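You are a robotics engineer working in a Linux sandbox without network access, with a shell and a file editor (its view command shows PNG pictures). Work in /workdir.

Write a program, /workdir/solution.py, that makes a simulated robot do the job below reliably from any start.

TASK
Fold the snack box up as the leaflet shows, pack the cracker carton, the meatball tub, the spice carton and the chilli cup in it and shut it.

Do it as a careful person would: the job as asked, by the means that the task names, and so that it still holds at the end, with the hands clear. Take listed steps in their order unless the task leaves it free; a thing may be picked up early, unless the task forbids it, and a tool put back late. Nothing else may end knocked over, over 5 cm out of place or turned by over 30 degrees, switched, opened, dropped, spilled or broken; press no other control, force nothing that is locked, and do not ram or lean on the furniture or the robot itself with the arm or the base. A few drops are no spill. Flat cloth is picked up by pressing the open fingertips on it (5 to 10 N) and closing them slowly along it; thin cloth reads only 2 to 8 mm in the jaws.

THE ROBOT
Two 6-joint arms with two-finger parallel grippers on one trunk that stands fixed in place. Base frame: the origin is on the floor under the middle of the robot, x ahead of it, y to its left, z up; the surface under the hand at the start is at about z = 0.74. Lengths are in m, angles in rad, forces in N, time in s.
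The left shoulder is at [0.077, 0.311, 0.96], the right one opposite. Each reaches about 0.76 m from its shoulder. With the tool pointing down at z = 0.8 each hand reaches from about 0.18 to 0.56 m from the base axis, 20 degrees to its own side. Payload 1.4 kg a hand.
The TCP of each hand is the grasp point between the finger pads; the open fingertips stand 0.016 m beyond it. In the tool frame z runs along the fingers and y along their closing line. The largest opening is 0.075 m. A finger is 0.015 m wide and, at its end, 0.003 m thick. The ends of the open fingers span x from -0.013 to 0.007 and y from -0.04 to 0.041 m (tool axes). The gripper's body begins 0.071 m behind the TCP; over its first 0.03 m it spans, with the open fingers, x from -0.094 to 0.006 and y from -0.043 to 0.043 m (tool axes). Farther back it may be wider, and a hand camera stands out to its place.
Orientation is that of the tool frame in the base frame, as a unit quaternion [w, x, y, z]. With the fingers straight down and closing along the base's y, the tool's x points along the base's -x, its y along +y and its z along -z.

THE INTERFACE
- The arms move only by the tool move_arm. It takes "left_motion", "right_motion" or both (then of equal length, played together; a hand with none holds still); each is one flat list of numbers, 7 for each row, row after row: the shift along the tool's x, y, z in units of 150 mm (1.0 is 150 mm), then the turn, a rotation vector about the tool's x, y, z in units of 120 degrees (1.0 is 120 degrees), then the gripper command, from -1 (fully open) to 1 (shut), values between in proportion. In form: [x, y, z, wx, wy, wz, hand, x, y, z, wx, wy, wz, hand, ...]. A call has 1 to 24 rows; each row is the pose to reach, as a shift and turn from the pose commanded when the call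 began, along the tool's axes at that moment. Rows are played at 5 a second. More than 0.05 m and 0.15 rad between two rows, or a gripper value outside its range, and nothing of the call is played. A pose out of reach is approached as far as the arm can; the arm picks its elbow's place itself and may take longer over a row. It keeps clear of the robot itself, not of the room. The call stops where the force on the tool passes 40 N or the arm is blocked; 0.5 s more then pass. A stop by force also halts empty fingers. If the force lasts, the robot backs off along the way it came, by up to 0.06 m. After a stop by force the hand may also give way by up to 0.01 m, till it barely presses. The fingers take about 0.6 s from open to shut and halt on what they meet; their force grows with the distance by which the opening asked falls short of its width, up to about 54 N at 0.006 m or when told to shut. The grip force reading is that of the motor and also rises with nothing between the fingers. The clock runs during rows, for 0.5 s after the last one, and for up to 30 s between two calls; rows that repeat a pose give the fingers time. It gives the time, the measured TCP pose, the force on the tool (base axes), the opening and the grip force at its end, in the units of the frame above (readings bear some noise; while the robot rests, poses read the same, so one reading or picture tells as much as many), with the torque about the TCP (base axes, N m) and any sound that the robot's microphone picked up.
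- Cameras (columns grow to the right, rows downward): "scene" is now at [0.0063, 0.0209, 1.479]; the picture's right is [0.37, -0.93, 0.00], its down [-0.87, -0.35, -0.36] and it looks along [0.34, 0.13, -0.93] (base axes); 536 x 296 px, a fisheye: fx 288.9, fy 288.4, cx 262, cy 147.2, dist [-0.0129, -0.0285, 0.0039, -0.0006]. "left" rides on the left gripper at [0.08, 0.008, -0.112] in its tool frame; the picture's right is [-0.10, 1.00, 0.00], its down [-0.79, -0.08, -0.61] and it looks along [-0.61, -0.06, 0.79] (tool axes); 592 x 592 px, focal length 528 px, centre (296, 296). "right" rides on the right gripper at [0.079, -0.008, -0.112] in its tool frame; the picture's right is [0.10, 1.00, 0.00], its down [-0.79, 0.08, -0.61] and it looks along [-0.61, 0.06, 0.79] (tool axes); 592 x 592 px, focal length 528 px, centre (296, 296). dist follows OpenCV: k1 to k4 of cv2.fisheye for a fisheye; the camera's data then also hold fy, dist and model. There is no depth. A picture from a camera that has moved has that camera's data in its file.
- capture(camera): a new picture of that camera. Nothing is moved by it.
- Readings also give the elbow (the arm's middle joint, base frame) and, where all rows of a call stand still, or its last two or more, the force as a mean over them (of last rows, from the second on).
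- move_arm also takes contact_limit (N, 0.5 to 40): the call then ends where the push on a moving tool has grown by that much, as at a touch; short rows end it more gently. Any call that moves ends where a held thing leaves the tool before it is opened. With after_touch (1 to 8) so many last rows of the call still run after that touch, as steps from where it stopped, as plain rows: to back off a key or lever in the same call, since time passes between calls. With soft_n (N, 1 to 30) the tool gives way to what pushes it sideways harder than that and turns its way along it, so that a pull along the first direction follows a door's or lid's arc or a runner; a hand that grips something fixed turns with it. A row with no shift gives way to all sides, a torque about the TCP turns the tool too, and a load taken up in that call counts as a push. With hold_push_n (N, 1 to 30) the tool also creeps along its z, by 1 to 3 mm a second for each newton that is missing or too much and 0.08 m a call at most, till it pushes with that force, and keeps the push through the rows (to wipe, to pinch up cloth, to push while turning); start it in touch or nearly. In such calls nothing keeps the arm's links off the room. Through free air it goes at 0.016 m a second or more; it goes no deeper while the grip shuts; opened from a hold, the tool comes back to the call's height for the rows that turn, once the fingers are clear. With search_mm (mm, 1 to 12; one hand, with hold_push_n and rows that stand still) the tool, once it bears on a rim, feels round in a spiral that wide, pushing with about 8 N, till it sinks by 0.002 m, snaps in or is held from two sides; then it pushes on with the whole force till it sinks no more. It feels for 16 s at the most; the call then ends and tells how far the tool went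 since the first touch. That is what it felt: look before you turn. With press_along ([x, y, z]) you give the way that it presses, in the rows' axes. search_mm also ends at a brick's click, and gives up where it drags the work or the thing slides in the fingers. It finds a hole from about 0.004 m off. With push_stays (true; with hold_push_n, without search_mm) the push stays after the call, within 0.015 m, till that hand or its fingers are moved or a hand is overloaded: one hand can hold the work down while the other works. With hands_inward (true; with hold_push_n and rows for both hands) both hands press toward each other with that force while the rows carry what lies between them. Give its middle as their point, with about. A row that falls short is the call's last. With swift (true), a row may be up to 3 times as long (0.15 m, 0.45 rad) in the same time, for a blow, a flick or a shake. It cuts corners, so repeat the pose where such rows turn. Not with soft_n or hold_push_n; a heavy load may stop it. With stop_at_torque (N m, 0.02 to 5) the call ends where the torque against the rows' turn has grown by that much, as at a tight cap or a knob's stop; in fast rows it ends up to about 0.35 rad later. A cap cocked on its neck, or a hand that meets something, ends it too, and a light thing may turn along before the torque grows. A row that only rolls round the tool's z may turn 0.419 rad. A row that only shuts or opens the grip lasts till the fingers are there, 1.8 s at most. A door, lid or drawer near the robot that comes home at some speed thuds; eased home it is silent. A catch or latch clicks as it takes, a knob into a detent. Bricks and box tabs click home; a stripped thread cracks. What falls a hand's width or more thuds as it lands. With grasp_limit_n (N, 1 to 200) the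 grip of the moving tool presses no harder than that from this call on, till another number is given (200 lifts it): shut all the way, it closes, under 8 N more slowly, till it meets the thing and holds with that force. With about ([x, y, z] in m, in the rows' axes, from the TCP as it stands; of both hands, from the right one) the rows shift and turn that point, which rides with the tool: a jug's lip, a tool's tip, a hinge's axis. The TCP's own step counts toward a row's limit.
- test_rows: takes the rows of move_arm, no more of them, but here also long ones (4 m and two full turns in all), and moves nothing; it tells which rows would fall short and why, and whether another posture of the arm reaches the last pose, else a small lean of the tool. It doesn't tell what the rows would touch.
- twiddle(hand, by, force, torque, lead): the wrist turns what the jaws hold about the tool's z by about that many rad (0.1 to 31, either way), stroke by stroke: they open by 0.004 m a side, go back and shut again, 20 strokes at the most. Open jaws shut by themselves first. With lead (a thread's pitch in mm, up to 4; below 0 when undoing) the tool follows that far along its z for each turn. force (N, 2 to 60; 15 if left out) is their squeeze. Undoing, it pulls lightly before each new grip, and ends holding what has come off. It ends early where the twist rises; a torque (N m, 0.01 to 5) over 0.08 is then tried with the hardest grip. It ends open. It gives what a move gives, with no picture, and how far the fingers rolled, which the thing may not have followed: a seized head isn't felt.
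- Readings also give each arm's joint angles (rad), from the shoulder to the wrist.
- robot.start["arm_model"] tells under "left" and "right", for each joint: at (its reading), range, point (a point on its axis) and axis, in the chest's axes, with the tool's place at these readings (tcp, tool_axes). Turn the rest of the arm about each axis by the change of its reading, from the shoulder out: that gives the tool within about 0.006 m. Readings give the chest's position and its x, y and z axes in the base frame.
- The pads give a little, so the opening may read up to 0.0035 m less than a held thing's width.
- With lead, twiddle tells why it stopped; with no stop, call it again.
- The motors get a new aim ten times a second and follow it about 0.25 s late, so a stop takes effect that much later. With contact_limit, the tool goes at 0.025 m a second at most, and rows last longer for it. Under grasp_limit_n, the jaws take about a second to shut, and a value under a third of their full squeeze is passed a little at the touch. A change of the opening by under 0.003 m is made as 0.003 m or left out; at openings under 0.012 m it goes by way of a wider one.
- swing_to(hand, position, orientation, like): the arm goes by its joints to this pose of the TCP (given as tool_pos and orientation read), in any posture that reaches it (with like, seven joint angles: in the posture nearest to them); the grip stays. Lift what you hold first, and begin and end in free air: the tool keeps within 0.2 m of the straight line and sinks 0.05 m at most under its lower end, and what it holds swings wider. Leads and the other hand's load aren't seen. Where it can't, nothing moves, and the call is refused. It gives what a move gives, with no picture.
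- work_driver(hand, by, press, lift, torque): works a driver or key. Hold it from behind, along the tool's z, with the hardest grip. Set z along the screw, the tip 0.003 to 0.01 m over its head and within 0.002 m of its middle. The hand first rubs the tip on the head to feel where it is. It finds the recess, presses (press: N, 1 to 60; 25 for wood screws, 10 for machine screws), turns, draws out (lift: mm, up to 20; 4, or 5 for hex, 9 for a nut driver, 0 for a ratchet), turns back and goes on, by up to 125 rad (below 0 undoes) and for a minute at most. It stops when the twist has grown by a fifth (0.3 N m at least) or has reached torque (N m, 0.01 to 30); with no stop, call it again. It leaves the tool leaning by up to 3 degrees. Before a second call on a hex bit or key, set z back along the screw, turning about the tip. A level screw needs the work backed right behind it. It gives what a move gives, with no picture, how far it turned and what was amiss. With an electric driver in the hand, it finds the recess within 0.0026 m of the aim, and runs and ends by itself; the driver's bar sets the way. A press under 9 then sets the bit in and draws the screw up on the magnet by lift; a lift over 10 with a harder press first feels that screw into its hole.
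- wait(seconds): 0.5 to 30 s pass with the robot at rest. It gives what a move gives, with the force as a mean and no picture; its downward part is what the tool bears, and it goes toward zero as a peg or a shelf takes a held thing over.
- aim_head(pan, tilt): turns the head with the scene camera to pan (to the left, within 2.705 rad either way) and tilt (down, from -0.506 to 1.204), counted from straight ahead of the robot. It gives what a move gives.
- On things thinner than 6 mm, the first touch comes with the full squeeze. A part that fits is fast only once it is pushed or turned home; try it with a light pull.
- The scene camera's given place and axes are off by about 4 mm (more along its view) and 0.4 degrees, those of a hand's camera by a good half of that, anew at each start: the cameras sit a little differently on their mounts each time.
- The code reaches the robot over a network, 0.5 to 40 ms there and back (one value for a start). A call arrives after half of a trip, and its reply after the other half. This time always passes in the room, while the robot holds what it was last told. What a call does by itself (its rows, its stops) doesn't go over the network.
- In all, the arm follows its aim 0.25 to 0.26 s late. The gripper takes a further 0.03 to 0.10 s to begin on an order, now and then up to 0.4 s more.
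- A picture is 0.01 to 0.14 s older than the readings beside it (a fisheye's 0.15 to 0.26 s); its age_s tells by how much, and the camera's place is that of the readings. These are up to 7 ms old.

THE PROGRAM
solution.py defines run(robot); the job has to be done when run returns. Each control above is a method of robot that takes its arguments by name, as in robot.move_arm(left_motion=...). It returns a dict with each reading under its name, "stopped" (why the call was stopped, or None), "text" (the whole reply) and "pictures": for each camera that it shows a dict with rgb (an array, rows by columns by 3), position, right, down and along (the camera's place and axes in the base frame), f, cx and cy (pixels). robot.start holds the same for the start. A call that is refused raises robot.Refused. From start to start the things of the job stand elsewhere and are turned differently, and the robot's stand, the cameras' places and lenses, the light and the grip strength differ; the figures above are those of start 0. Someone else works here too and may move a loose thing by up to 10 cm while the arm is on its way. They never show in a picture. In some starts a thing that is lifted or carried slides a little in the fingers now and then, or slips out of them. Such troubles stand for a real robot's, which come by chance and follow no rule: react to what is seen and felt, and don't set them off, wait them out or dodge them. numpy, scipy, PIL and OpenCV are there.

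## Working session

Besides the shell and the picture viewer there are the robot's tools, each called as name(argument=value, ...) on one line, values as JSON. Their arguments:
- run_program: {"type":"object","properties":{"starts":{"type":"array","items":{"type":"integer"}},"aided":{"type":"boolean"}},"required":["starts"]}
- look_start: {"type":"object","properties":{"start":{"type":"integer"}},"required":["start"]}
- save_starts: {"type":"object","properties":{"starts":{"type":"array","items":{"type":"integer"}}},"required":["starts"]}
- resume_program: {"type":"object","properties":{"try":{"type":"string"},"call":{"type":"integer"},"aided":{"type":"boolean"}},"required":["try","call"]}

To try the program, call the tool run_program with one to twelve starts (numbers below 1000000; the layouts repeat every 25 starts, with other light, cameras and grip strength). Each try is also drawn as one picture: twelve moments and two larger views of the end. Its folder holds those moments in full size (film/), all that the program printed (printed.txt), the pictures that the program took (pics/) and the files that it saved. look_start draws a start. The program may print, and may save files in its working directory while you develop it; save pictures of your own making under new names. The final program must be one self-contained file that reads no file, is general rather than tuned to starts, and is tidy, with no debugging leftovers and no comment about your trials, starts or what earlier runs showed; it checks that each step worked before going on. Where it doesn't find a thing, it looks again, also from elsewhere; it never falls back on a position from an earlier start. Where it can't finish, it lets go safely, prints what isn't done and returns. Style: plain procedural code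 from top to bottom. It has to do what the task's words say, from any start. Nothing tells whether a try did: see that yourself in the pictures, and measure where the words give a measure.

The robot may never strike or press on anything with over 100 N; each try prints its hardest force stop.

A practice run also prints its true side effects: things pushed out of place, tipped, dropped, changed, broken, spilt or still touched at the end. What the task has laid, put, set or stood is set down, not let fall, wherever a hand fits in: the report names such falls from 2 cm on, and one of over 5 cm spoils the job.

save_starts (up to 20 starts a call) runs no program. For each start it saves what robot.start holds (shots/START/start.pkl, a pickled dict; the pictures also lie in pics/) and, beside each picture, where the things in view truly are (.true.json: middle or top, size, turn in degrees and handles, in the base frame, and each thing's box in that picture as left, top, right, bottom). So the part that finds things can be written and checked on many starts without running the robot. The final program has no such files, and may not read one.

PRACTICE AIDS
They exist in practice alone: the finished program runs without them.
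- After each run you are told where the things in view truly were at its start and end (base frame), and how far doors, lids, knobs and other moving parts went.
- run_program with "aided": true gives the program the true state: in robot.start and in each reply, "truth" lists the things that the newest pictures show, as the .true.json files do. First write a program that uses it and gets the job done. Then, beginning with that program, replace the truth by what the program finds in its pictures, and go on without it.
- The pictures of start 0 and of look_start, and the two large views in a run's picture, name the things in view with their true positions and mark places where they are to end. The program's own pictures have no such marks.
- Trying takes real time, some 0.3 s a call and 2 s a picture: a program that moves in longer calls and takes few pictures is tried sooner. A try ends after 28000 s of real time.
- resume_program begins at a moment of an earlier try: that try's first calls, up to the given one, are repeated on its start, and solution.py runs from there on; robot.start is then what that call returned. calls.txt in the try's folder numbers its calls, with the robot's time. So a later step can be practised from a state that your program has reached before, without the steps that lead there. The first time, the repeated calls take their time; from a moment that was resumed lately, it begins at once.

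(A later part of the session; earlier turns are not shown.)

```bash
cd /workdir && python3 tools/lv.py 092 4 366 408 Sf,Sn,Eff,Efn,FW,WT,IW l | cut -c1-150 | sed 's/>work:32.//; s/>shove:34./s/' | grep -v swing; python3 tools/lv.py 092 4 174 177 Sn r | cut -c1-150
```

```text
366 172>roll_fron |l -128 704 243 (-1 1 3) F 0.4 0.1 -1.6 w0.0 g40 | Sf=84 Sn=75 Eff=81 Efn=75 FW=44 WT=1 IW=1 b 375 -202 -1
370 174>roll_fron |l -1 153 62 (-1 1 -1) F 0.0 -0.3 -0.0 w0.0 g40 | Sf=84 Sn=75 Eff=81 Efn=75 FW=44 WT=1 IW=1 b 375 -202 -1
371 175s |l 0 146 69 (0 -2 3) F -0.0 -0.6 0.3 w0.0 g40 | Sf=84 Sn=75 Eff=81 Efn=75 FW=48 WT=1 IW=1 b 375 -202 -1
372 175s |l 0 139 75 (0 2 -1) F 0.2 -0.7 -0.6 w0.0 g40 | Sf=84 Sn=74 Eff=81 Efn=76 FW=53 WT=1 IW=1 b 375 -202 -1
373 175s |l -0 124 83 (-0 -0 -1) F -0.6 0.6 1.0 w0.0 g40 | Sf=84 Sn=74 Eff=81 Efn=80 FW=63 WT=2 IW=1 b 375 -202 -1
374 175s |l -1 112 88 (-1 1 -1) F -0.2 -0.5 0.6 w0.0 g40 | Sf=84 Sn=74 Eff=81 Efn=83 FW=70 WT=2 IW=1 b 375 -202 -1
375 175s |l -1 97 91 (-1 1 -2) F -0.0 -0.8 0.4 w0.0 g40 | Sf=84 Sn=74 Eff=81 Efn=86 FW=79 WT=3 IW=2 b 375 -202 -1
376 175s |l -1 83 93 (-1 2 -2) F -0.0 -0.7 0.4 w0.0 g40 | Sf=84 Sn=74 Eff=81 Efn=89 FW=87 WT=3 IW=2 b 375 -203 -1
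377 176>roll_fron |l -2 83 93 (-2 1 -1) F 0.0 -0.8 0.4 w0.0 g40 | Sf=89 Sn=74 Eff=81 Efn=89 FW=87 WT=3 IW=2 b 375 -203 -1
378 178s |l -2 71 92 (-2 1 -1) F -0.1 -1.5 -0.2 w1.8 g0 | Sf=89 Sn=74 Eff=81 Efn=92 FW=90 WT=10 IW=8 b 375 -203 -1
379 178s |l -2 62 88 (-2 4 1) F 0.5 -3.3 -2.7 w15.6 g0 | Sf=89 Sn=74 Eff=81 Efn=95 FW=91 WT=19 IW=13 b 374 -203 -1
380 178s |l -2 59 86 (-2 1 -1) F 0.4 -3.3 -2.5 w15.6 g0 | Sf=89 Sn=74 Eff=81 Efn=96 FW=91 WT=23 IW=13 b 374 -203 -1
381 178s |l -4 48 79 (-4 -0 -0) F 0.5 -2.4 -3.5 w37.5 g0 | Sf=89 Sn=75 Eff=81 Efn=102 FW=91 WT=41 IW=14 b 374 -204 0
382 178s |l -4 41 66 (-4 -1 -2) F 0.3 -0.9 -4.0 w52.5 g0 | Sf=89 Sn=81 Eff=81 Efn=107 FW=91 WT=62 IW=13 b 374 -204 0
383 178s |l -4 39 51 (-4 1 -5) F -0.1 0.5 -4.4 w55.5 g1 | Sf=89 Sn=90 Eff=81 Efn=104 FW=90 WT=84 IW=12 b 374 -204 0
384 178s |l -2 43 43 (-2 4 -1) F 0.8 0.5 -4.3 w49.6 g0 | Sf=90 Sn=90 Eff=81 Efn=92 FW=89 WT=95 IW=15 b 374 -204 0
385 181s |l -2 42 37 (-2 3 1) F 1.1 -0.8 -6.2 w43.5 g0 | Sf=90 Sn=90 Eff=81 Efn=91 FW=89 WT=97 IW=24 b 374 -203 0
386 181s |l -1 45 27 (-1 1 -1) F 0.0 0.2 -4.6 w38.7 g1 | Sf=90 Sn=90 Eff=81 Efn=90 FW=89 WT=97 IW=36 b 374 -203 0
387 181s |l -3 52 10 (-3 4 -12) F -1.2 1.2 -1.3 w34.8 g1 | Sf=90 Sn=90 Eff=81 Efn=90 FW=88 WT=96 IW=57 b 374 -203 0
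388 181s |l -3 54 8 (-3 1 -9) F -0.6 0.9 -2.6 w30.0 g2 | Sf=90 Sn=90 Eff=81 Efn=90 FW=89 WT=96 IW=59 b 374 -203 -1
389 183>roll_fron |l -2 83 8 (-2 -0 -8) F -1.3 1.3 0.3 w25.0 g10 | Sf=90 Sn=90 Eff=81 Efn=90 FW=89 WT=94 IW=66 b 374 -203 -1
390 183>roll_fron |l -3 83 7 (-3 0 -9) F -1.2 1.5 0.0 w24.9 g9 | Sf=90 Sn=90 Eff=81 Efn=90 FW=89 WT=93 IW=67 b 374 -203 -1
391 184>roll_fron |l -2 83 8 (-2 0 -10) F -1.3 1.9 1.4 w24.8 g8 | Sf=90 Sn=90 Eff=81 Efn=90 FW=89 WT=93 IW=67 b 374 -203 -1
392 185>roll_fron |l -2 71 10 (-2 -7 -10) F -1.5 2.1 3.7 w24.8 g7 | Sf=90 Sn=90 Eff=81 Efn=90 FW=89 WT=93 IW=68 b 374 -203 -1
393 186>roll_fron |l -11 83 57 (-11 5 -18) F -0.5 1.2 5.4 w22.5 g5 | Sf=92 Sn=89 Eff=81 Efn=90 FW=89 WT=88 IW=75 b 359 -190 -2
395 187>press_wal |l -15 86 42 (-15 11 -11) F 1.1 -0.4 -0.1 w20.8 g8 | Sf=89 Sn=89 Eff=81 Efn=90 FW=89 WT=86 IW=77 b 357 -188 -2
396 187>press_wal |l -15 86 41 (-15 11 -12) F 0.9 0.0 -2.5 w20.8 g7 | Sf=89 Sn=89 Eff=81 Efn=90 FW=89 WT=86 IW=77 b 357 -188 -2
397 187>press_wal |l -16 86 39 (-16 11 -14) F 1.1 0.0 -5.7 w20.8 g7 | Sf=89 Sn=89 Eff=81 Efn=90 FW=89 WT=86 IW=77 b 356 -188 -2
398 187>press_wal |l -18 87 34 (-18 12 -19) F 0.5 1.0 -6.2 w20.8 g7 | Sf=89 Sn=89 Eff=81 Efn=90 FW=89 WT=86 IW=77 b 356 -188 -2
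399 187>press_wal |l -18 86 33 (-18 11 -20) F 0.6 1.1 -5.3 w20.4 g14 | Sf=89 Sn=89 Eff=81 Efn=90 FW=89 WT=86 IW=78 b 356 -189 -2
400 187>let_go:60 |l -19 84 29 (-1 -2 -4) F -0.4 1.5 2.3 w19.3 g8 | Sf=89 Sn=89 Eff=81 Efn=90 FW=89 WT=83 IW=83 b 355 -191 -1
401 187>let_go:63 |l -19 81 31 (-1 -5 -2) F -0.2 1.0 1.1 w40.4 g1 | Sf=88 Sn=88 Eff=81 Efn=89 FW=88 WT=80 IW=68 b 355 -191 -1
402 187>let_go:64 |l -27 91 81 (-0 1 -0) F 0.2 -0.2 -0.3 w40.4 g0 | Sf=84 Sn=80 Eff=81 Efn=79 FW=51 WT=55 IW=46 b 354 -192 -1
403 188>let_go:60 |l -27 91 81 (-1 1 0) F 0.2 -0.1 -0.2 w40.4 g0 | Sf=89 Sn=80 Eff=81 Efn=78 FW=48 WT=54 IW=46 b 354 -192 -1
404 188>let_go:63 |l -27 91 81 (-1 1 0) F 0.2 -0.1 -0.2 w40.4 g0 | Sf=80 Sn=80 Eff=81 Efn=78 FW=48 WT=54 IW=46 b 354 -191 -1
405 188>let_go:64 |l -27 91 81 (-1 1 0) F 0.2 -0.2 -0.3 w40.4 g0 | Sf=80 Sn=80 Eff=81 Efn=78 FW=48 WT=54 IW=46 b 354 -191 -1
174 74>let_go:64 |r -96 -40 79 (-0 0 1) F 0.3 0.2 -1.5 w33.8 g0 | Sn=80 b 404 -236 3
```

```bash
cd /workdir && ls && wc -l src/*.py && cat src/a_arm.py
```

```text
exp
exp2
go.sh
old
pics
runs
shots
solution.py
src
start0
tmp
tools
  370 src/a_arm.py
  115 src/b_box.py
  109 src/c_route.py
  250 src/d_see.py
  177 src/e_look.py
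   76 src/f_survey.py
  121 src/g_hold.py
  251 src/h_fold.py
  111 src/k_job.py
 1580 total
"""Fold the snack box as its leaflet shows, pack the four goods in it and shut it.

Lengths are in mm, angles in degrees (joint angles in rad), forces in N.
The box frame has its origin under the middle of the box's base, y toward the front wall and z up.
"""
import re

import cv2
import numpy as np
from scipy.spatial import KDTree
from scipy.spatial.transform import Rotation

HANDS = ("left", "right")
OTHER = {"left": "right", "right": "left"}
S = {}  # the robot, its last readings and all that has been measured so far


class Trouble(Exception):
    """A step that could not be done."""


# ------------------------------------------------------------------ frames

X, Y, Z = np.eye(3)


def vec(*values):
    return np.array(values, float)


def unit(v):
    return v / np.maximum(np.linalg.norm(v, axis=-1, keepdims=True), 1e-9)


def spin(rotvec):
    return cv2.Rodrigues(np.array(rotvec, float))[0]


def unspin(matrix):
    return Rotation.from_matrix(matrix).as_rotvec()


def rot(axis, degrees):
    return spin(np.radians(degrees) * np.asarray(axis, float))


def heading(degrees):
    return vec(np.cos(np.radians(degrees)), np.sin(np.radians(degrees)), 0)


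def bearing(v):
    return np.degrees(np.arctan2(v[1], v[0]))


def wrap(degrees, period=360):
    return (degrees + period / 2) % period - period / 2


# ------------------------------------------------------------------ arm model

SIDE = {"left": 1, "right": -1}
JOINT_LOW = vec(-2.57, -1.52, 0.35, -1.52, 0.05, -2.04)
JOINT_HIGH = vec(3.0, 2.04, 3.04, 1.52, 3.09, 2.04)
JOINT_POINTS = vec([60, 0, -40.9], [80, 0, 0], [80, 0, 264], [325, 0, 324], [399, 0, 324], [434.4, 0, 324])
LINK_MASS = vec(0, 1.47, 0.98, 0.47, 0.40, 0.6)
LINK_MIDDLE = vec([60, 0, 0], [80, 0, 130], [200, 0, 320], [380, 0, 375], [400, 0, 324], [480, 0, 315])
STIFFNESS = vec(80, 80, 80, 10, 10, 10)  # N m per rad
USUAL_LAG = np.radians([0.2, 0.65, 0.45, 0.45, 0.45, 0.4])  # by which friction holds a joint back
MOST_SHIFT = 84  # with its command much farther off than this, the arm counts as blocked
DOWN = np.diag([-1.0, 1, -1])
FINGER_END = 16  # beyond the TCP
OPEN = 75


def shoulder(hand):
    return vec(60, 300 * SIDE[hand], 960)


def links(hand, q):
    """Joint points, joint axes, link frames, TCP and tool axes at these joint angles."""
    s = SIDE[hand]
    turn, shift = np.eye(3), vec(0, 300 * s, 960)
    points, axes, frames = [], [], []
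    for point, axis, angle in zip(JOINT_POINTS, (-s * Z, Y, Y, Y, s * Z, -s * X), q - vec(0, 0, 1, 0, 1, 0) * np.pi / 2):
        points.append(turn @ point + shift)
        axes.append(turn @ axis)
        turn = turn @ spin(axis * angle)
        shift = points[-1] - turn @ point
        frames.append((turn, shift))
    return np.array(points), np.array(axes), frames, turn @ vec(565.4, 0, 280) + shift, turn @ rot(Y, 90)


def joints_at(hand, tcp, axes):
    """Joint angles for a tool pose; the elbow comes out straight where the pose is too far away."""
    s = SIDE[hand]
    wrist = tcp - axes @ vec(44, 0, 166.4) - shoulder(hand)
    yaw = np.arctan2(wrist[1], wrist[0])
    local = spin(-yaw * Z) @ axes
    sway = np.arcsin(np.clip(local[1, 2], -1, 1))
    pitch = (np.arctan2(-local[2, 2], local[0, 2]) + np.pi / 2) % (2 * np.pi) - np.pi / 2
    out, up = np.hypot(*wrist[:2]) - 20 - 74 * np.cos(pitch), wrist[2] + 74 * np.sin(pitch)
    far, upper, fore = np.hypot(out, up), 264, np.hypot(245, 60)
    elbow = np.pi - np.arccos(np.clip((upper**2 + fore**2 - far**2) / (2 * upper * fore), -1, 1)) + np.arctan2(60, 245)
    lift = np.arctan2(out, up) - np.arccos(np.clip((upper**2 + far**2 - fore**2) / (2 * upper * far), -1, 1))
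    rest = (spin(pitch * Y) @ spin(sway * Z)).T @ local
    roll = np.arctan2(rest[2, 1], rest[1, 1])
    return vec(-s * yaw, lift, elbow, pitch - lift - elbow + np.pi / 2, np.pi / 2 + s * sway, -s * roll)


def weight_torques(hand, q):
    points, axes, frames, _, _ = links(hand, q)
    middles = np.array([turn @ middle + shift for (turn, shift), middle in zip(frames, LINK_MIDDLE)])
    return vec(*[axes[j] @ np.cross(LINK_MASS[j:] @ (middles[j:] - points[j]), -0.00981 * Z) for j in range(6)])


def true_pose(hand, q, errors=None):
    """Where the tool truly is. errors: joint offsets, joint flex, the base's shift and turn."""
    e = S["errors"][hand] if errors is None else errors
    tcp, axes = links(hand, q + e[0:6] + e[6:12] * weight_torques(hand, q))[3:]
    tilt = spin(e[15:18])
    return shoulder(hand) + tilt @ (tcp - shoulder(hand)) + e[12:15], tilt @ axes


def true_joints(hand, tcp, axes):
    """The joint readings at which the tool truly has this pose."""
    e = S["errors"][hand]
    back = spin(-e[15:18])
    q = joints_at(hand, shoulder(hand) + back @ (tcp - e[12:15] - shoulder(hand)), back @ axes) - e[0:6]
    return q - e[6:12] * weight_torques(hand, q)


# ------------------------------------------------------------------ moving
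#
# An aim tells where a fingertip is to be: the middle between the fingertips (finger 0), or the
# inner edge of the one on the tool's +y or -y side (finger 1 or -1), and with what force it pushes.
# The jaws are told to shut by squeeze beyond the width that they are expected to have.


def aim(tip, axes, width=0, finger=0, force=(0, 0, 0), squeeze=0):
    return {"tip": vec(*tip), "axes": axes, "width": width, "finger": finger, "force": vec(*force), "squeeze": squeeze}


def tip_offset(width, finger):
    return vec(0, finger * width / 2, FINGER_END)


def tcp_of(goal):
    return goal["tip"] - goal["axes"] @ tip_offset(goal["width"], goal["finger"])


def joints_for(hand, goal):
    return true_joints(hand, tcp_of(goal), goal["axes"])


def spare(hand, goal):
    """How far (rad) the arm stays from its limits at this aim."""
    q = joints_for(hand, goal)
    return min((q - JOINT_LOW).min(), (JOINT_HIGH - q).min(), (q[2] - JOINT_LOW[2]) / 2)


def read_pose(hand):
    w, *xyz = S["reply"][hand + "_orientation"]
    return 1000 * vec(*S["reply"][hand + "_tool_pos"]), Rotation.from_quat([*xyz, w]).as_matrix()


def read_joints(hand):
    return joints_at(hand, *read_pose(hand))


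def read_width(hand):
    return 1000 * S["reply"][hand + "_gripper_width"]


def read_tip(hand, finger=0):
    tcp, axes = true_pose(hand, read_joints(hand))
    return tcp + axes @ tip_offset(read_width(hand), finger)


def leverage(hand, q, width, finger):
    """Joint torques per newton at the fingertip."""
    points, axes, _, tcp, tool = links(hand, q)
    return np.cross(axes, tcp + tool @ tip_offset(width, finger) - points) / 1000


def read_push(hand, finger=0):
    """The force that the fingertip exerts, from how far the soft joints trail their command."""
    q, trust = read_joints(hand), vec(1, 0.7, 1, 8, 8, 8)
    torques = STIFFNESS * (joints_at(hand, *S["sent"][hand]) - S["sense"][hand] * S["lag"][hand] - q)
    return np.linalg.lstsq(leverage(hand, q, read_width(hand), finger) * trust[:, None], torques * trust, rcond=None)[0]


def call(name, **arguments):
    reply = getattr(S["robot"], name)(**arguments)
    if "left_tool_pos" in reply:
        S["reply"] = reply
        S["clicks"] += "".join(re.findall(r"heard:.*", reply["text"])).count("click")
    return reply


def adopt(hand, width):
    """Make the pose at which the arm stands its command."""
    S["sent"][hand], S["sense"][hand] = read_pose(hand), np.zeros(6)
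    tcp, axes = true_pose(hand, read_joints(hand))
    S["aim"][hand] = aim(tcp + FINGER_END * axes[:, 2], axes, width)
    try:
        call("swing_to", hand=hand, position=S["reply"][hand + "_tool_pos"], orientation=S["reply"][hand + "_orientation"])
    except S["robot"].Refused:
        pass


def steps(start, goals, step, turn):
    """The aims from start through the goals, at most step and turn apart."""
    way = []
    for goal in goals:
        first = tcp_of(start) + start["axes"] @ tip_offset(start["width"], goal["finger"])
        about = unspin(start["axes"].T @ goal["axes"])
        far = max(np.linalg.norm(goal["tip"] - first), np.linalg.norm(tcp_of(goal) - tcp_of(start)))
        pushed = np.linalg.norm(goal["force"] - start["force"])
        count = int(np.ceil(max(far / step, np.degrees(np.linalg.norm(about)) / turn, pushed / 5, 0.01) - 1e-3))
        for t in np.arange(1, count + 1) / count:
            way.append(aim(first + t * (goal["tip"] - first), start["axes"] @ spin(t * about),
                           start["width"] + t * (goal["width"] - start["width"]), goal["finger"],
                           start["force"] + t * (goal["force"] - start["force"]), goal["squeeze"]))
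        start = goal
    return way


def nearest_joints(hand, goal):
    """Joint angles for an aim; where the wrist is at its end, the fingertip keeps its place and the tool its lean less."""
    q = joints_for(hand, goal)
    while ((q < JOINT_LOW) | (q > JOINT_HIGH))[3:].any():
        q[3:] += np.clip(np.clip(q, JOINT_LOW + 1e-3, JOINT_HIGH - 1e-3) - q, -0.03, 0.03)[3:]
        tcp, axes = true_pose(hand, q)
        miss = goal["tip"] - tcp - axes @ tip_offset(goal["width"], goal["finger"])
        q[:3] += np.linalg.lstsq(1000 * leverage(hand, q, goal["width"], goal["finger"])[:3].T, miss, rcond=0.1)[0]
    return q


def commands(hand, way):
    """Tool poses to command along the way, led on by what friction and the wanted force take from the joints."""
    poses, before = [], read_joints(hand)
    most = MOST_SHIFT - np.clip(np.linalg.norm(true_pose(hand, before)[0] - tcp_of(S["aim"][hand])) - 5, 0, 30)
    for goal in way:
        q = nearest_joints(hand, goal)
        S["sense"][hand] = np.clip(S["sense"][hand] + (q - before) / vec(1, 1, 1, 2, 2, 2) / 0.0006, -1, 1)
        load = leverage(hand, q, goal["width"], goal["finger"]) @ goal["force"] / STIFFNESS
        load /= max(1, np.linalg.norm(links(hand, q + load)[3] - links(hand, q)[3]) / most)
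        while abs(load).max() > 0.005 and trunk_room(hand, q + load, goal["width"]) < 12:
            load *= 0.9
        poses.append(links(hand, np.clip(q + S["sense"][hand] * S["lag"][hand] + load, JOINT_LOW, JOINT_HIGH))[3:])
        before = q
    return poses


def play(ways, persist=3, **options):
    """Take one or both hands along ways of equal length; up to persist times they go on after a slip in the jaws."""
    poses = {hand: [S["sent"][hand]] + commands(hand, way) for hand, way in ways.items()}
    rows, places = [], []
    for i in range(len(next(iter(ways.values())))):
        legs = {hand: (p[i + 1][0] - p[i][0], unspin(p[i][1].T @ p[i + 1][1])) for hand, p in poses.items()}
        count = 1 + int(max(max(np.linalg.norm(shift) / 48, np.linalg.norm(about) / 0.145) for shift, about in legs.values()))
        for t in np.arange(1, count + 1) / count:
            places.append(i)
            rows.append({hand: (poses[hand][i][0] + t * shift, poses[hand][i][1] @ spin(t * about), ways[hand][i])
                         for hand, (shift, about) in legs.items()})
    for first in range(0, len(rows), 24):
        motions = {hand + "_motion": [] for hand in ways}
        for row in rows[first:first + 24]:
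            for hand, (tcp, axes, goal) in row.items():
                origin, frame = S["sent"][hand]
                grip = np.clip(1 - 2 * (goal["width"] - goal["squeeze"]) / OPEN, -1, 1)
                motions[hand + "_motion"] += vec(*((tcp - origin) @ frame / 150), *np.degrees(unspin(frame.T @ axes)) / 120, grip).tolist()
        reply = call("move_arm", **motions, **options)
        stopped = reply["stopped"] or ("out of reach" if "out of reach" in reply["text"] else None)
        if stopped:
            where = re.search(r"stopped in row (\d+)", reply["text"])
            last = first + (int(where[1]) if where else len(rows[first:first + 24])) - 1
            recover({hand: goal for hand, (_, _, goal) in rows[min(last, len(rows) - 1)].items()})
            if persist and "left the tool" in reply["text"]:
                return play({hand: way[places[min(last, len(rows) - 1)]:] for hand, way in ways.items()}, persist - 1, **options)
            raise Trouble("the " + " or ".join(ways) + " arm stopped: " + stopped)
        for hand, (tcp, axes, goal) in row.items():
            S["sent"][hand], S["aim"][hand] = (tcp, axes), goal


def recover(reached):
    """A stop takes the load off both hands; the one that had no part in it bears on again."""
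    bearing_on = {hand: [goal] for hand, goal in S["aim"].items() if hand not in reached and goal["force"].any()}
    for hand in HANDS:
        goal = reached.get(hand, S["aim"][hand])
        adopt(hand, goal["width"] - goal["squeeze"])
    if bearing_on:
        play(bearing_on)


def move(hand, goals, step=25, turn=5.5, rest=0, **options):
    way = steps(S["aim"][hand], goals, step, turn)
    play({hand: way + way[-1:] * rest}, **options)


def set_jaws(hand, width):
    move(hand, [dict(S["aim"][hand], width=width, squeeze=0)], rest=2)


def backed(goal, by, **changes):
    """The aim drawn back along the fingers."""
    return dict(goal, tip=goal["tip"] - by * goal["axes"][:, 2], **changes)


def across(v, goal):
    """What is left of v beside the direction in which the aim pushes."""
    return v - unit(goal["force"]) * (v @ unit(goal["force"]))


def work(ways, firm=6, close=2):
    """Take the soft arms along their ways against what they meet, step by step.

    Each hand pushes as its aim says and, across that, with up to firm more to keep to its way.
    """
    for left in range(len(next(iter(ways.values()))), 0, -1):
        goals = {hand: way[-left] for hand, way in ways.items()}
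        for _ in range(4):
            extra = {hand: across(read_push(hand, goal["finger"]), goal) for hand, goal in goals.items()}
            play({hand: [dict(goal, force=goal["force"] + unit(extra[hand]) * min(firm, np.linalg.norm(extra[hand])))]
                  for hand, goal in goals.items()})
            miss = max(np.linalg.norm(across(read_tip(hand, goal["finger"]) - goal["tip"], goal)) for hand, goal in goals.items())
            if miss < (close if left == 1 else 6):
                break
        S["aim"].update(goals)
        if miss > 14:
            raise Trouble("something is in the " + " or ".join(ways) + " hand's way")


def braced(hand, way):
    """Ways for both hands; the other one stays where it holds the box and takes up half of this one's level push."""
    holding = S["aim"][OTHER[hand]]
    return {hand: way, OTHER[hand]: [dict(holding, force=holding["force"][2] * Z - goal["force"] * [0.5, 0.5, 0]) for goal in way]}


def shove(hand, goals, most, close=4):
    """Push along each aim's force, harder and harder till the fingertip gets there."""
    need = np.linalg.norm(goals[0]["force"])
    for goal in goals:
        along = unit(goal["force"])
        for _ in range(4):
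            play(braced(hand, [dict(goal, force=need * along)]))
            miss = (goal["tip"] - read_tip(hand, goal["finger"])) @ along
            need = np.clip(need + 0.2 * miss, 0.01, most)
            if miss < close:
                break
        if miss > 14:
            raise Trouble("what the " + hand + " hand pushes does not give way")


def lean(toward, by, roll=0):
    """Tool axes with the gripper's body leant toward a bearing; at roll 0 the +y finger is on that side."""
    return rot(Z, toward) @ rot(Y, by) @ rot(Z, roll - 90) @ DOWN


def begin(robot):
    S.update(robot=robot, reply=robot.start, sent={}, aim={}, mount={}, lens={}, things={}, calibrated=False, clicks=0)
    S["errors"] = {"left": USUAL_ERRORS.copy(), "right": USUAL_ERRORS.copy(), "scene": np.zeros(24)}
    for hand in HANDS:
        (place, axes), (tcp, tool) = picture_pose(robot.start["pictures"][hand]), read_pose(hand)
        S["mount"][hand] = (place - tcp) @ tool, tool.T @ axes
        S["lens"][hand] = {key: robot.start["pictures"][hand][key] for key in ("f", "cx", "cy")}
    S["lag"] = {hand: USUAL_LAG.copy() for hand in HANDS}
    S["sense"] = {hand: np.zeros(6) for hand in HANDS}
    for hand in HANDS:
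        adopt(hand, OPEN)
```

```bash
cd /workdir && cat src/b_box.py src/c_route.py
```

```text
# ------------------------------------------------------------------ the box

BASE_X, BASE_Y = 91.5, 81.5
EAR_Y, WALL_Y, TOP_Y = 78.2, 130.6, 137.5
WING_X, FLAP_Y = 87.0, 284.0
TABLE, CARD = 740, 3


def mirrored(half):
    return half + [(-x, y) for x, y in half[::-1]]


def panel_table():
    """name: parent, a point of its crease, the way it extends when flat, its outline in the flat blank."""
    table = {
        "base": (None, (0, 0), (0, 1), mirrored([(BASE_X, BASE_Y), (BASE_X, -BASE_Y)])),
        "front wall": ("base", (0, BASE_Y), (0, 1), mirrored([(92.9, WALL_Y), (92.9, BASE_Y)])),
        "wall top": ("front wall", (0, WALL_Y), (0, 1), mirrored([(88.5, TOP_Y), (88.9, WALL_Y)])),
        "inner wall": ("wall top", (0, TOP_Y), (0, 1), mirrored(
            [(34, 183.5), (35, 186.5), (67.5, 186.5), (68.5, 183.5), (85.7, 183.5), (88.5, TOP_Y)])),
        "back wall": ("base", (0, -BASE_Y), (0, -1), mirrored([(BASE_X, -BASE_Y), (BASE_X, -WALL_Y)])),
        "lid": ("back wall", (0, -WALL_Y), (0, -1), mirrored([(WING_X, -WALL_Y), (WING_X, -FLAP_Y)])),
        "flap": ("lid", (0, -FLAP_Y), (0, -1), mirrored([(82.1, -FLAP_Y), (70.4, -324.7)])),
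    }
    for end, s in ENDS.items():
        for name, parent, crease, out, outline in (
                (" side", "base", (BASE_X, 0), (1, 0),
                 [(BASE_X, EAR_Y), (140.4, EAR_Y), (140.4, -EAR_Y), (BASE_X, -EAR_Y)]),
                (" front ear", end + " side", (0, EAR_Y), (0, 1),
                 [(94.7, EAR_Y), (94.7, 137.3), (128.4, 137.3), (138.5, 117.1), (138.4, EAR_Y)]),
                (" back ear", end + " side", (0, -EAR_Y), (0, -1),
                 [(138.4, -EAR_Y), (138.5, -115), (128.4, -135.1), (94.6, -135.1), (94.6, -EAR_Y)]),
                (" wing", "lid", (WING_X, 0), (1, 0),
                 [(WING_X, -137.1), (99.3, -141), (110.3, -152), (119.3, -165.6), (127.8, -182.5), (127.8, -261.5),
                  (WING_X, -277.5)])):
            table[end + name] = (parent, (s * crease[0], crease[1]), (s * out[0], out[1]),
                                 [(s * x, y) for x, y in outline[::s]])
    return table


ENDS = {"far": 1, "near": -1}
PANELS = panel_table()
CREASES = list(PANELS)[1:]


def family(name):
    """The panel and all that hang on it."""
    return [name] + [member for child in CREASES if PANELS[child][0] == name for member in family(child)]


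def curled(curl):
    """How the two creases of the front wall's roll share this angle when nothing presses on them."""
    top = np.interp(curl, (0, 80, 110, 180), (0, 53, 56, 82))
    return {"wall top": top, "inner wall": curl - top}


def panel_frames(angles):
    """For each panel, the turn and shift that take the flat blank's points to their place in the box frame."""
    frames = {"base": (np.eye(3), np.zeros(3))}
    for name in CREASES:
        parent, crease, out, _ = PANELS[name]
        turn, shift = frames[parent]
        fold, pivot = rot(np.cross([*out, 0], Z), angles[name]), vec(*crease, CARD / 2)
        frames[name] = turn @ fold, shift + turn @ (pivot - fold @ pivot)
    return frames


def on_panel(name, point, changes=None):
    """Box-frame place of a point of the flat blank, as the box stands or with some angles changed."""
    turn, shift = panel_frames({**S["angles"], **(changes or {})})[name]
    return turn @ np.array(point, float) + shift


def from_box(points):
    x, y, yaw = S["box"]
    return vec(x, y, TABLE) + np.array(points, float) @ rot(Z, yaw).T


def to_box(points):
    x, y, yaw = S["box"]
    return (points - vec(x, y, TABLE)) @ rot(Z, yaw)


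def at(tip, axes, width=0, finger=0, force=(0, 0, 0), squeeze=0):
    """An aim given in the box frame."""
    turn = rot(Z, S["box"][2])
    return aim(from_box(tip), turn @ axes, width, finger, turn @ vec(*force), squeeze)


def moved(goal, by, **changes):
    """The aim shifted in the box frame."""
    return dict(goal, tip=goal["tip"] + rot(Z, S["box"][2]) @ vec(*by), **changes)


def tilted(x, y):
    """Tool axes leant toward +x and +y by these angles, the jaws closing along y."""
    along = -unit(vec(np.tan(np.radians(x)), np.tan(np.radians(y)), 1))
    return facing(along, np.cross(along, unit(np.cross(Y, along))))


def facing(along, closing):
    """Tool axes from the direction of the fingers and that of the +y finger."""
    return np.c_[np.cross(closing, along), closing, along]


def pinching(grip, changes=None, width=2, force=(0, 0, 0)):
    """The aim that has the jaws round a panel; at the card's own width they pinch it.

    grip: the panel and, on the flat blank, the fingertips' place, their bearing and whether the +y finger is on top.
    """
    name, point, pointing, upper = grip
    turn, shift = panel_frames({**S["angles"], **(changes or {})})[name]
    return at(turn @ vec(*point, CARD / 2) + shift, turn @ facing(heading(pointing), upper * Z), width, 0, force, 4 * (width == 2))


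# ------------------------------------------------------------------ routes through free air

FINGER_BALLS = vec([0, 11, 6], [0, -5, 7], [-13, -5, 7], [-3, -28, 9], [-30, -28, 9],
                   [-5, -55, 12], [-30, -55, 12], [-58, -55, 12])  # tool x, z and radius
HAND_BALLS = vec(*[[x, y, -88, 22] for x in (-12, -44, -76) for y in (-48, 0, 48)],
                 [-44, 0, -125, 38], [-44, 0, -165, 42], [40, 0, -115, 14], [82, 0, -115, 24])
BALL_GROUPS = [np.arange(*span) for span in ((0, 8), (8, 16), (16, 27), (27, 29), (29, 32), (31, 36), (35, 37))]
ROOM = 18  # that a route keeps from everything


def arm_balls(hand, q, width, true=False):
    """Middles and radii of balls that fill the fingers, the hand, its camera and the arm."""
    points, _, frames, tcp, axes = links(hand, q)
    if true:
        tcp, axes = true_pose(hand, q)
    x, z, radius = FINGER_BALLS.T
    local = np.vstack([np.c_[x, s * (width / 2 + radius - 4), z, radius] for s in (1, -1)] + [HAND_BALLS])
    arm = [points[4] + 58 * frames[3][0][:, 2], points[4], *np.linspace(points[3], points[2], 5), points[1]]
    return np.vstack([tcp + local[:, :3] @ axes.T, arm]), np.r_[local[:, 3], [45] * len(arm)]


def card_points(spacing=10):
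    """Points all over the box as it stands, in the base frame."""
    grid = np.mgrid[-140:141:spacing, -325:187:spacing].reshape(2, -1).T
    points = []
    for name, (turn, shift) in panel_frames(S["angles"]).items():
        outline = np.float32(PANELS[name][3])
        rim = np.linspace(outline, np.roll(outline, 1, 0), 16).reshape(-1, 2)
        flat = np.vstack([rim, grid[((grid > outline.min(0)) & (grid < outline.max(0) - 4)).all(1)]])
        points.append(np.c_[flat, np.ones(len(flat))] @ turn.T + shift)
    return from_box(np.vstack(points))


def off_trunk(middles):
    """How far points are from the trunk's plate and the arms' posts."""
    x, y, z = middles.T
    plate = np.linalg.norm(np.maximum(0, [x - 161, abs(y) - 467, 798 - z, z - 859]), axis=0)
    return np.minimum(plate, np.hypot(np.maximum(0, np.hypot(x - 67, abs(y) - 300) - 53), np.maximum(0, z - 978)))


def trunk_room(hand, q, width):
    middles, radii = arm_balls(hand, q, width)
    return (off_trunk(middles) - radii)[:-1].min()


def room_around(hand, width):
    """A function that tells how far the arm, at some joint angles, stays from everything known."""
    other = OTHER[hand]
    others, sizes = arm_balls(other, joints_for(other, S["aim"][other]), read_width(other))
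    things = KDTree(np.vstack([*S["things"].values(), card_points()]))

    def room(q):
        middles, radii = arm_balls(hand, q, width)
        upper_arm, middles, radii = np.linspace(*middles[-2:], 8), middles[:-1], radii[:-1]
        arms = (np.linalg.norm(middles[:, None] - others, axis=2) - sizes).min(1) - 10
        own = np.linalg.norm(middles[:29, None] - upper_arm, axis=2).min(1) - 45 - radii[:29]
        return min(own.min(), (np.min([things.query(middles)[0], middles[:, 2] - TABLE, off_trunk(middles), arms], axis=0) - radii).min())

    return room


def joint_steps(first, last, size):
    count = 1 + int(np.linalg.norm((last - first) * vec(1.4, 1.4, 1.2, 1, 1, 1)) / size)
    return np.linspace(first, last, count + 1)[1:]


def route(hand, first, last, width):
    """Joint angles by way of which the arm gets from first to last without touching anything, or None."""
    room = room_around(hand, width)
    ends = [(q, room(q) - 2) for q in (first, last)]

    def free(a, b):
        return all(room(q) > min([ROOM] + [near + 25 * np.linalg.norm(q - end) for end, near in ends])
                   for q in joint_steps(a, b, 0.04)[::-1])

    def raised(q, by):
        tcp, axes = links(hand, q)[3:]
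        return np.clip(joints_at(hand, tcp + by * unit(Z - axes[:, 2]), axes), JOINT_LOW + 0.1, JOINT_HIGH - 0.1)

    if free(first, last):
        return [last]
    chance, trees = np.random.default_rng(0), ([[first]], [[last]])
    for attempt in range(600):
        tree, facing_tree = trees[attempt % 2], trees[1 - attempt % 2]
        chain = tree[0] if attempt < 6 else tree[chance.integers(len(tree))]
        q = raised(chain[-1], 50 * (1 + attempt // 2) if attempt < 6 else 30) + (attempt >= 6) * chance.normal(0, 0.22, 6)
        if (q > JOINT_LOW + 0.08).all() and (q < JOINT_HIGH - 0.08).all() and q[2] > 0.5 and free(chain[-1], q):
            tree.append(chain + [q])
            nearest = min(facing_tree, key=lambda c: np.linalg.norm(c[-1] - q))
            if free(q, nearest[-1]):
                return (chain + [q] + nearest[::-1])[::1 - 2 * (attempt % 2)][1:]
    return None


def swing(hand, goal, rest=0):
    """Go round everything to an aim in free air; the grip stays."""
    now, q = S["aim"][hand], joints_for(hand, S["aim"][hand])
    stations = route(hand, q, joints_for(hand, goal), read_width(hand))
    if stations is None:
        raise Trouble("no free way for the " + hand + " hand")
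    way = []
    for first, last in zip([q] + stations, stations):
        for q in joint_steps(first, last, 0.14):
            tcp, axes = true_pose(hand, q)
            way.append(aim(tcp + FINGER_END * axes[:, 2], axes, now["width"], squeeze=now["squeeze"]))
        way.append(way[-1])
    play({hand: way[:-1] + way[-1:] * rest})
```

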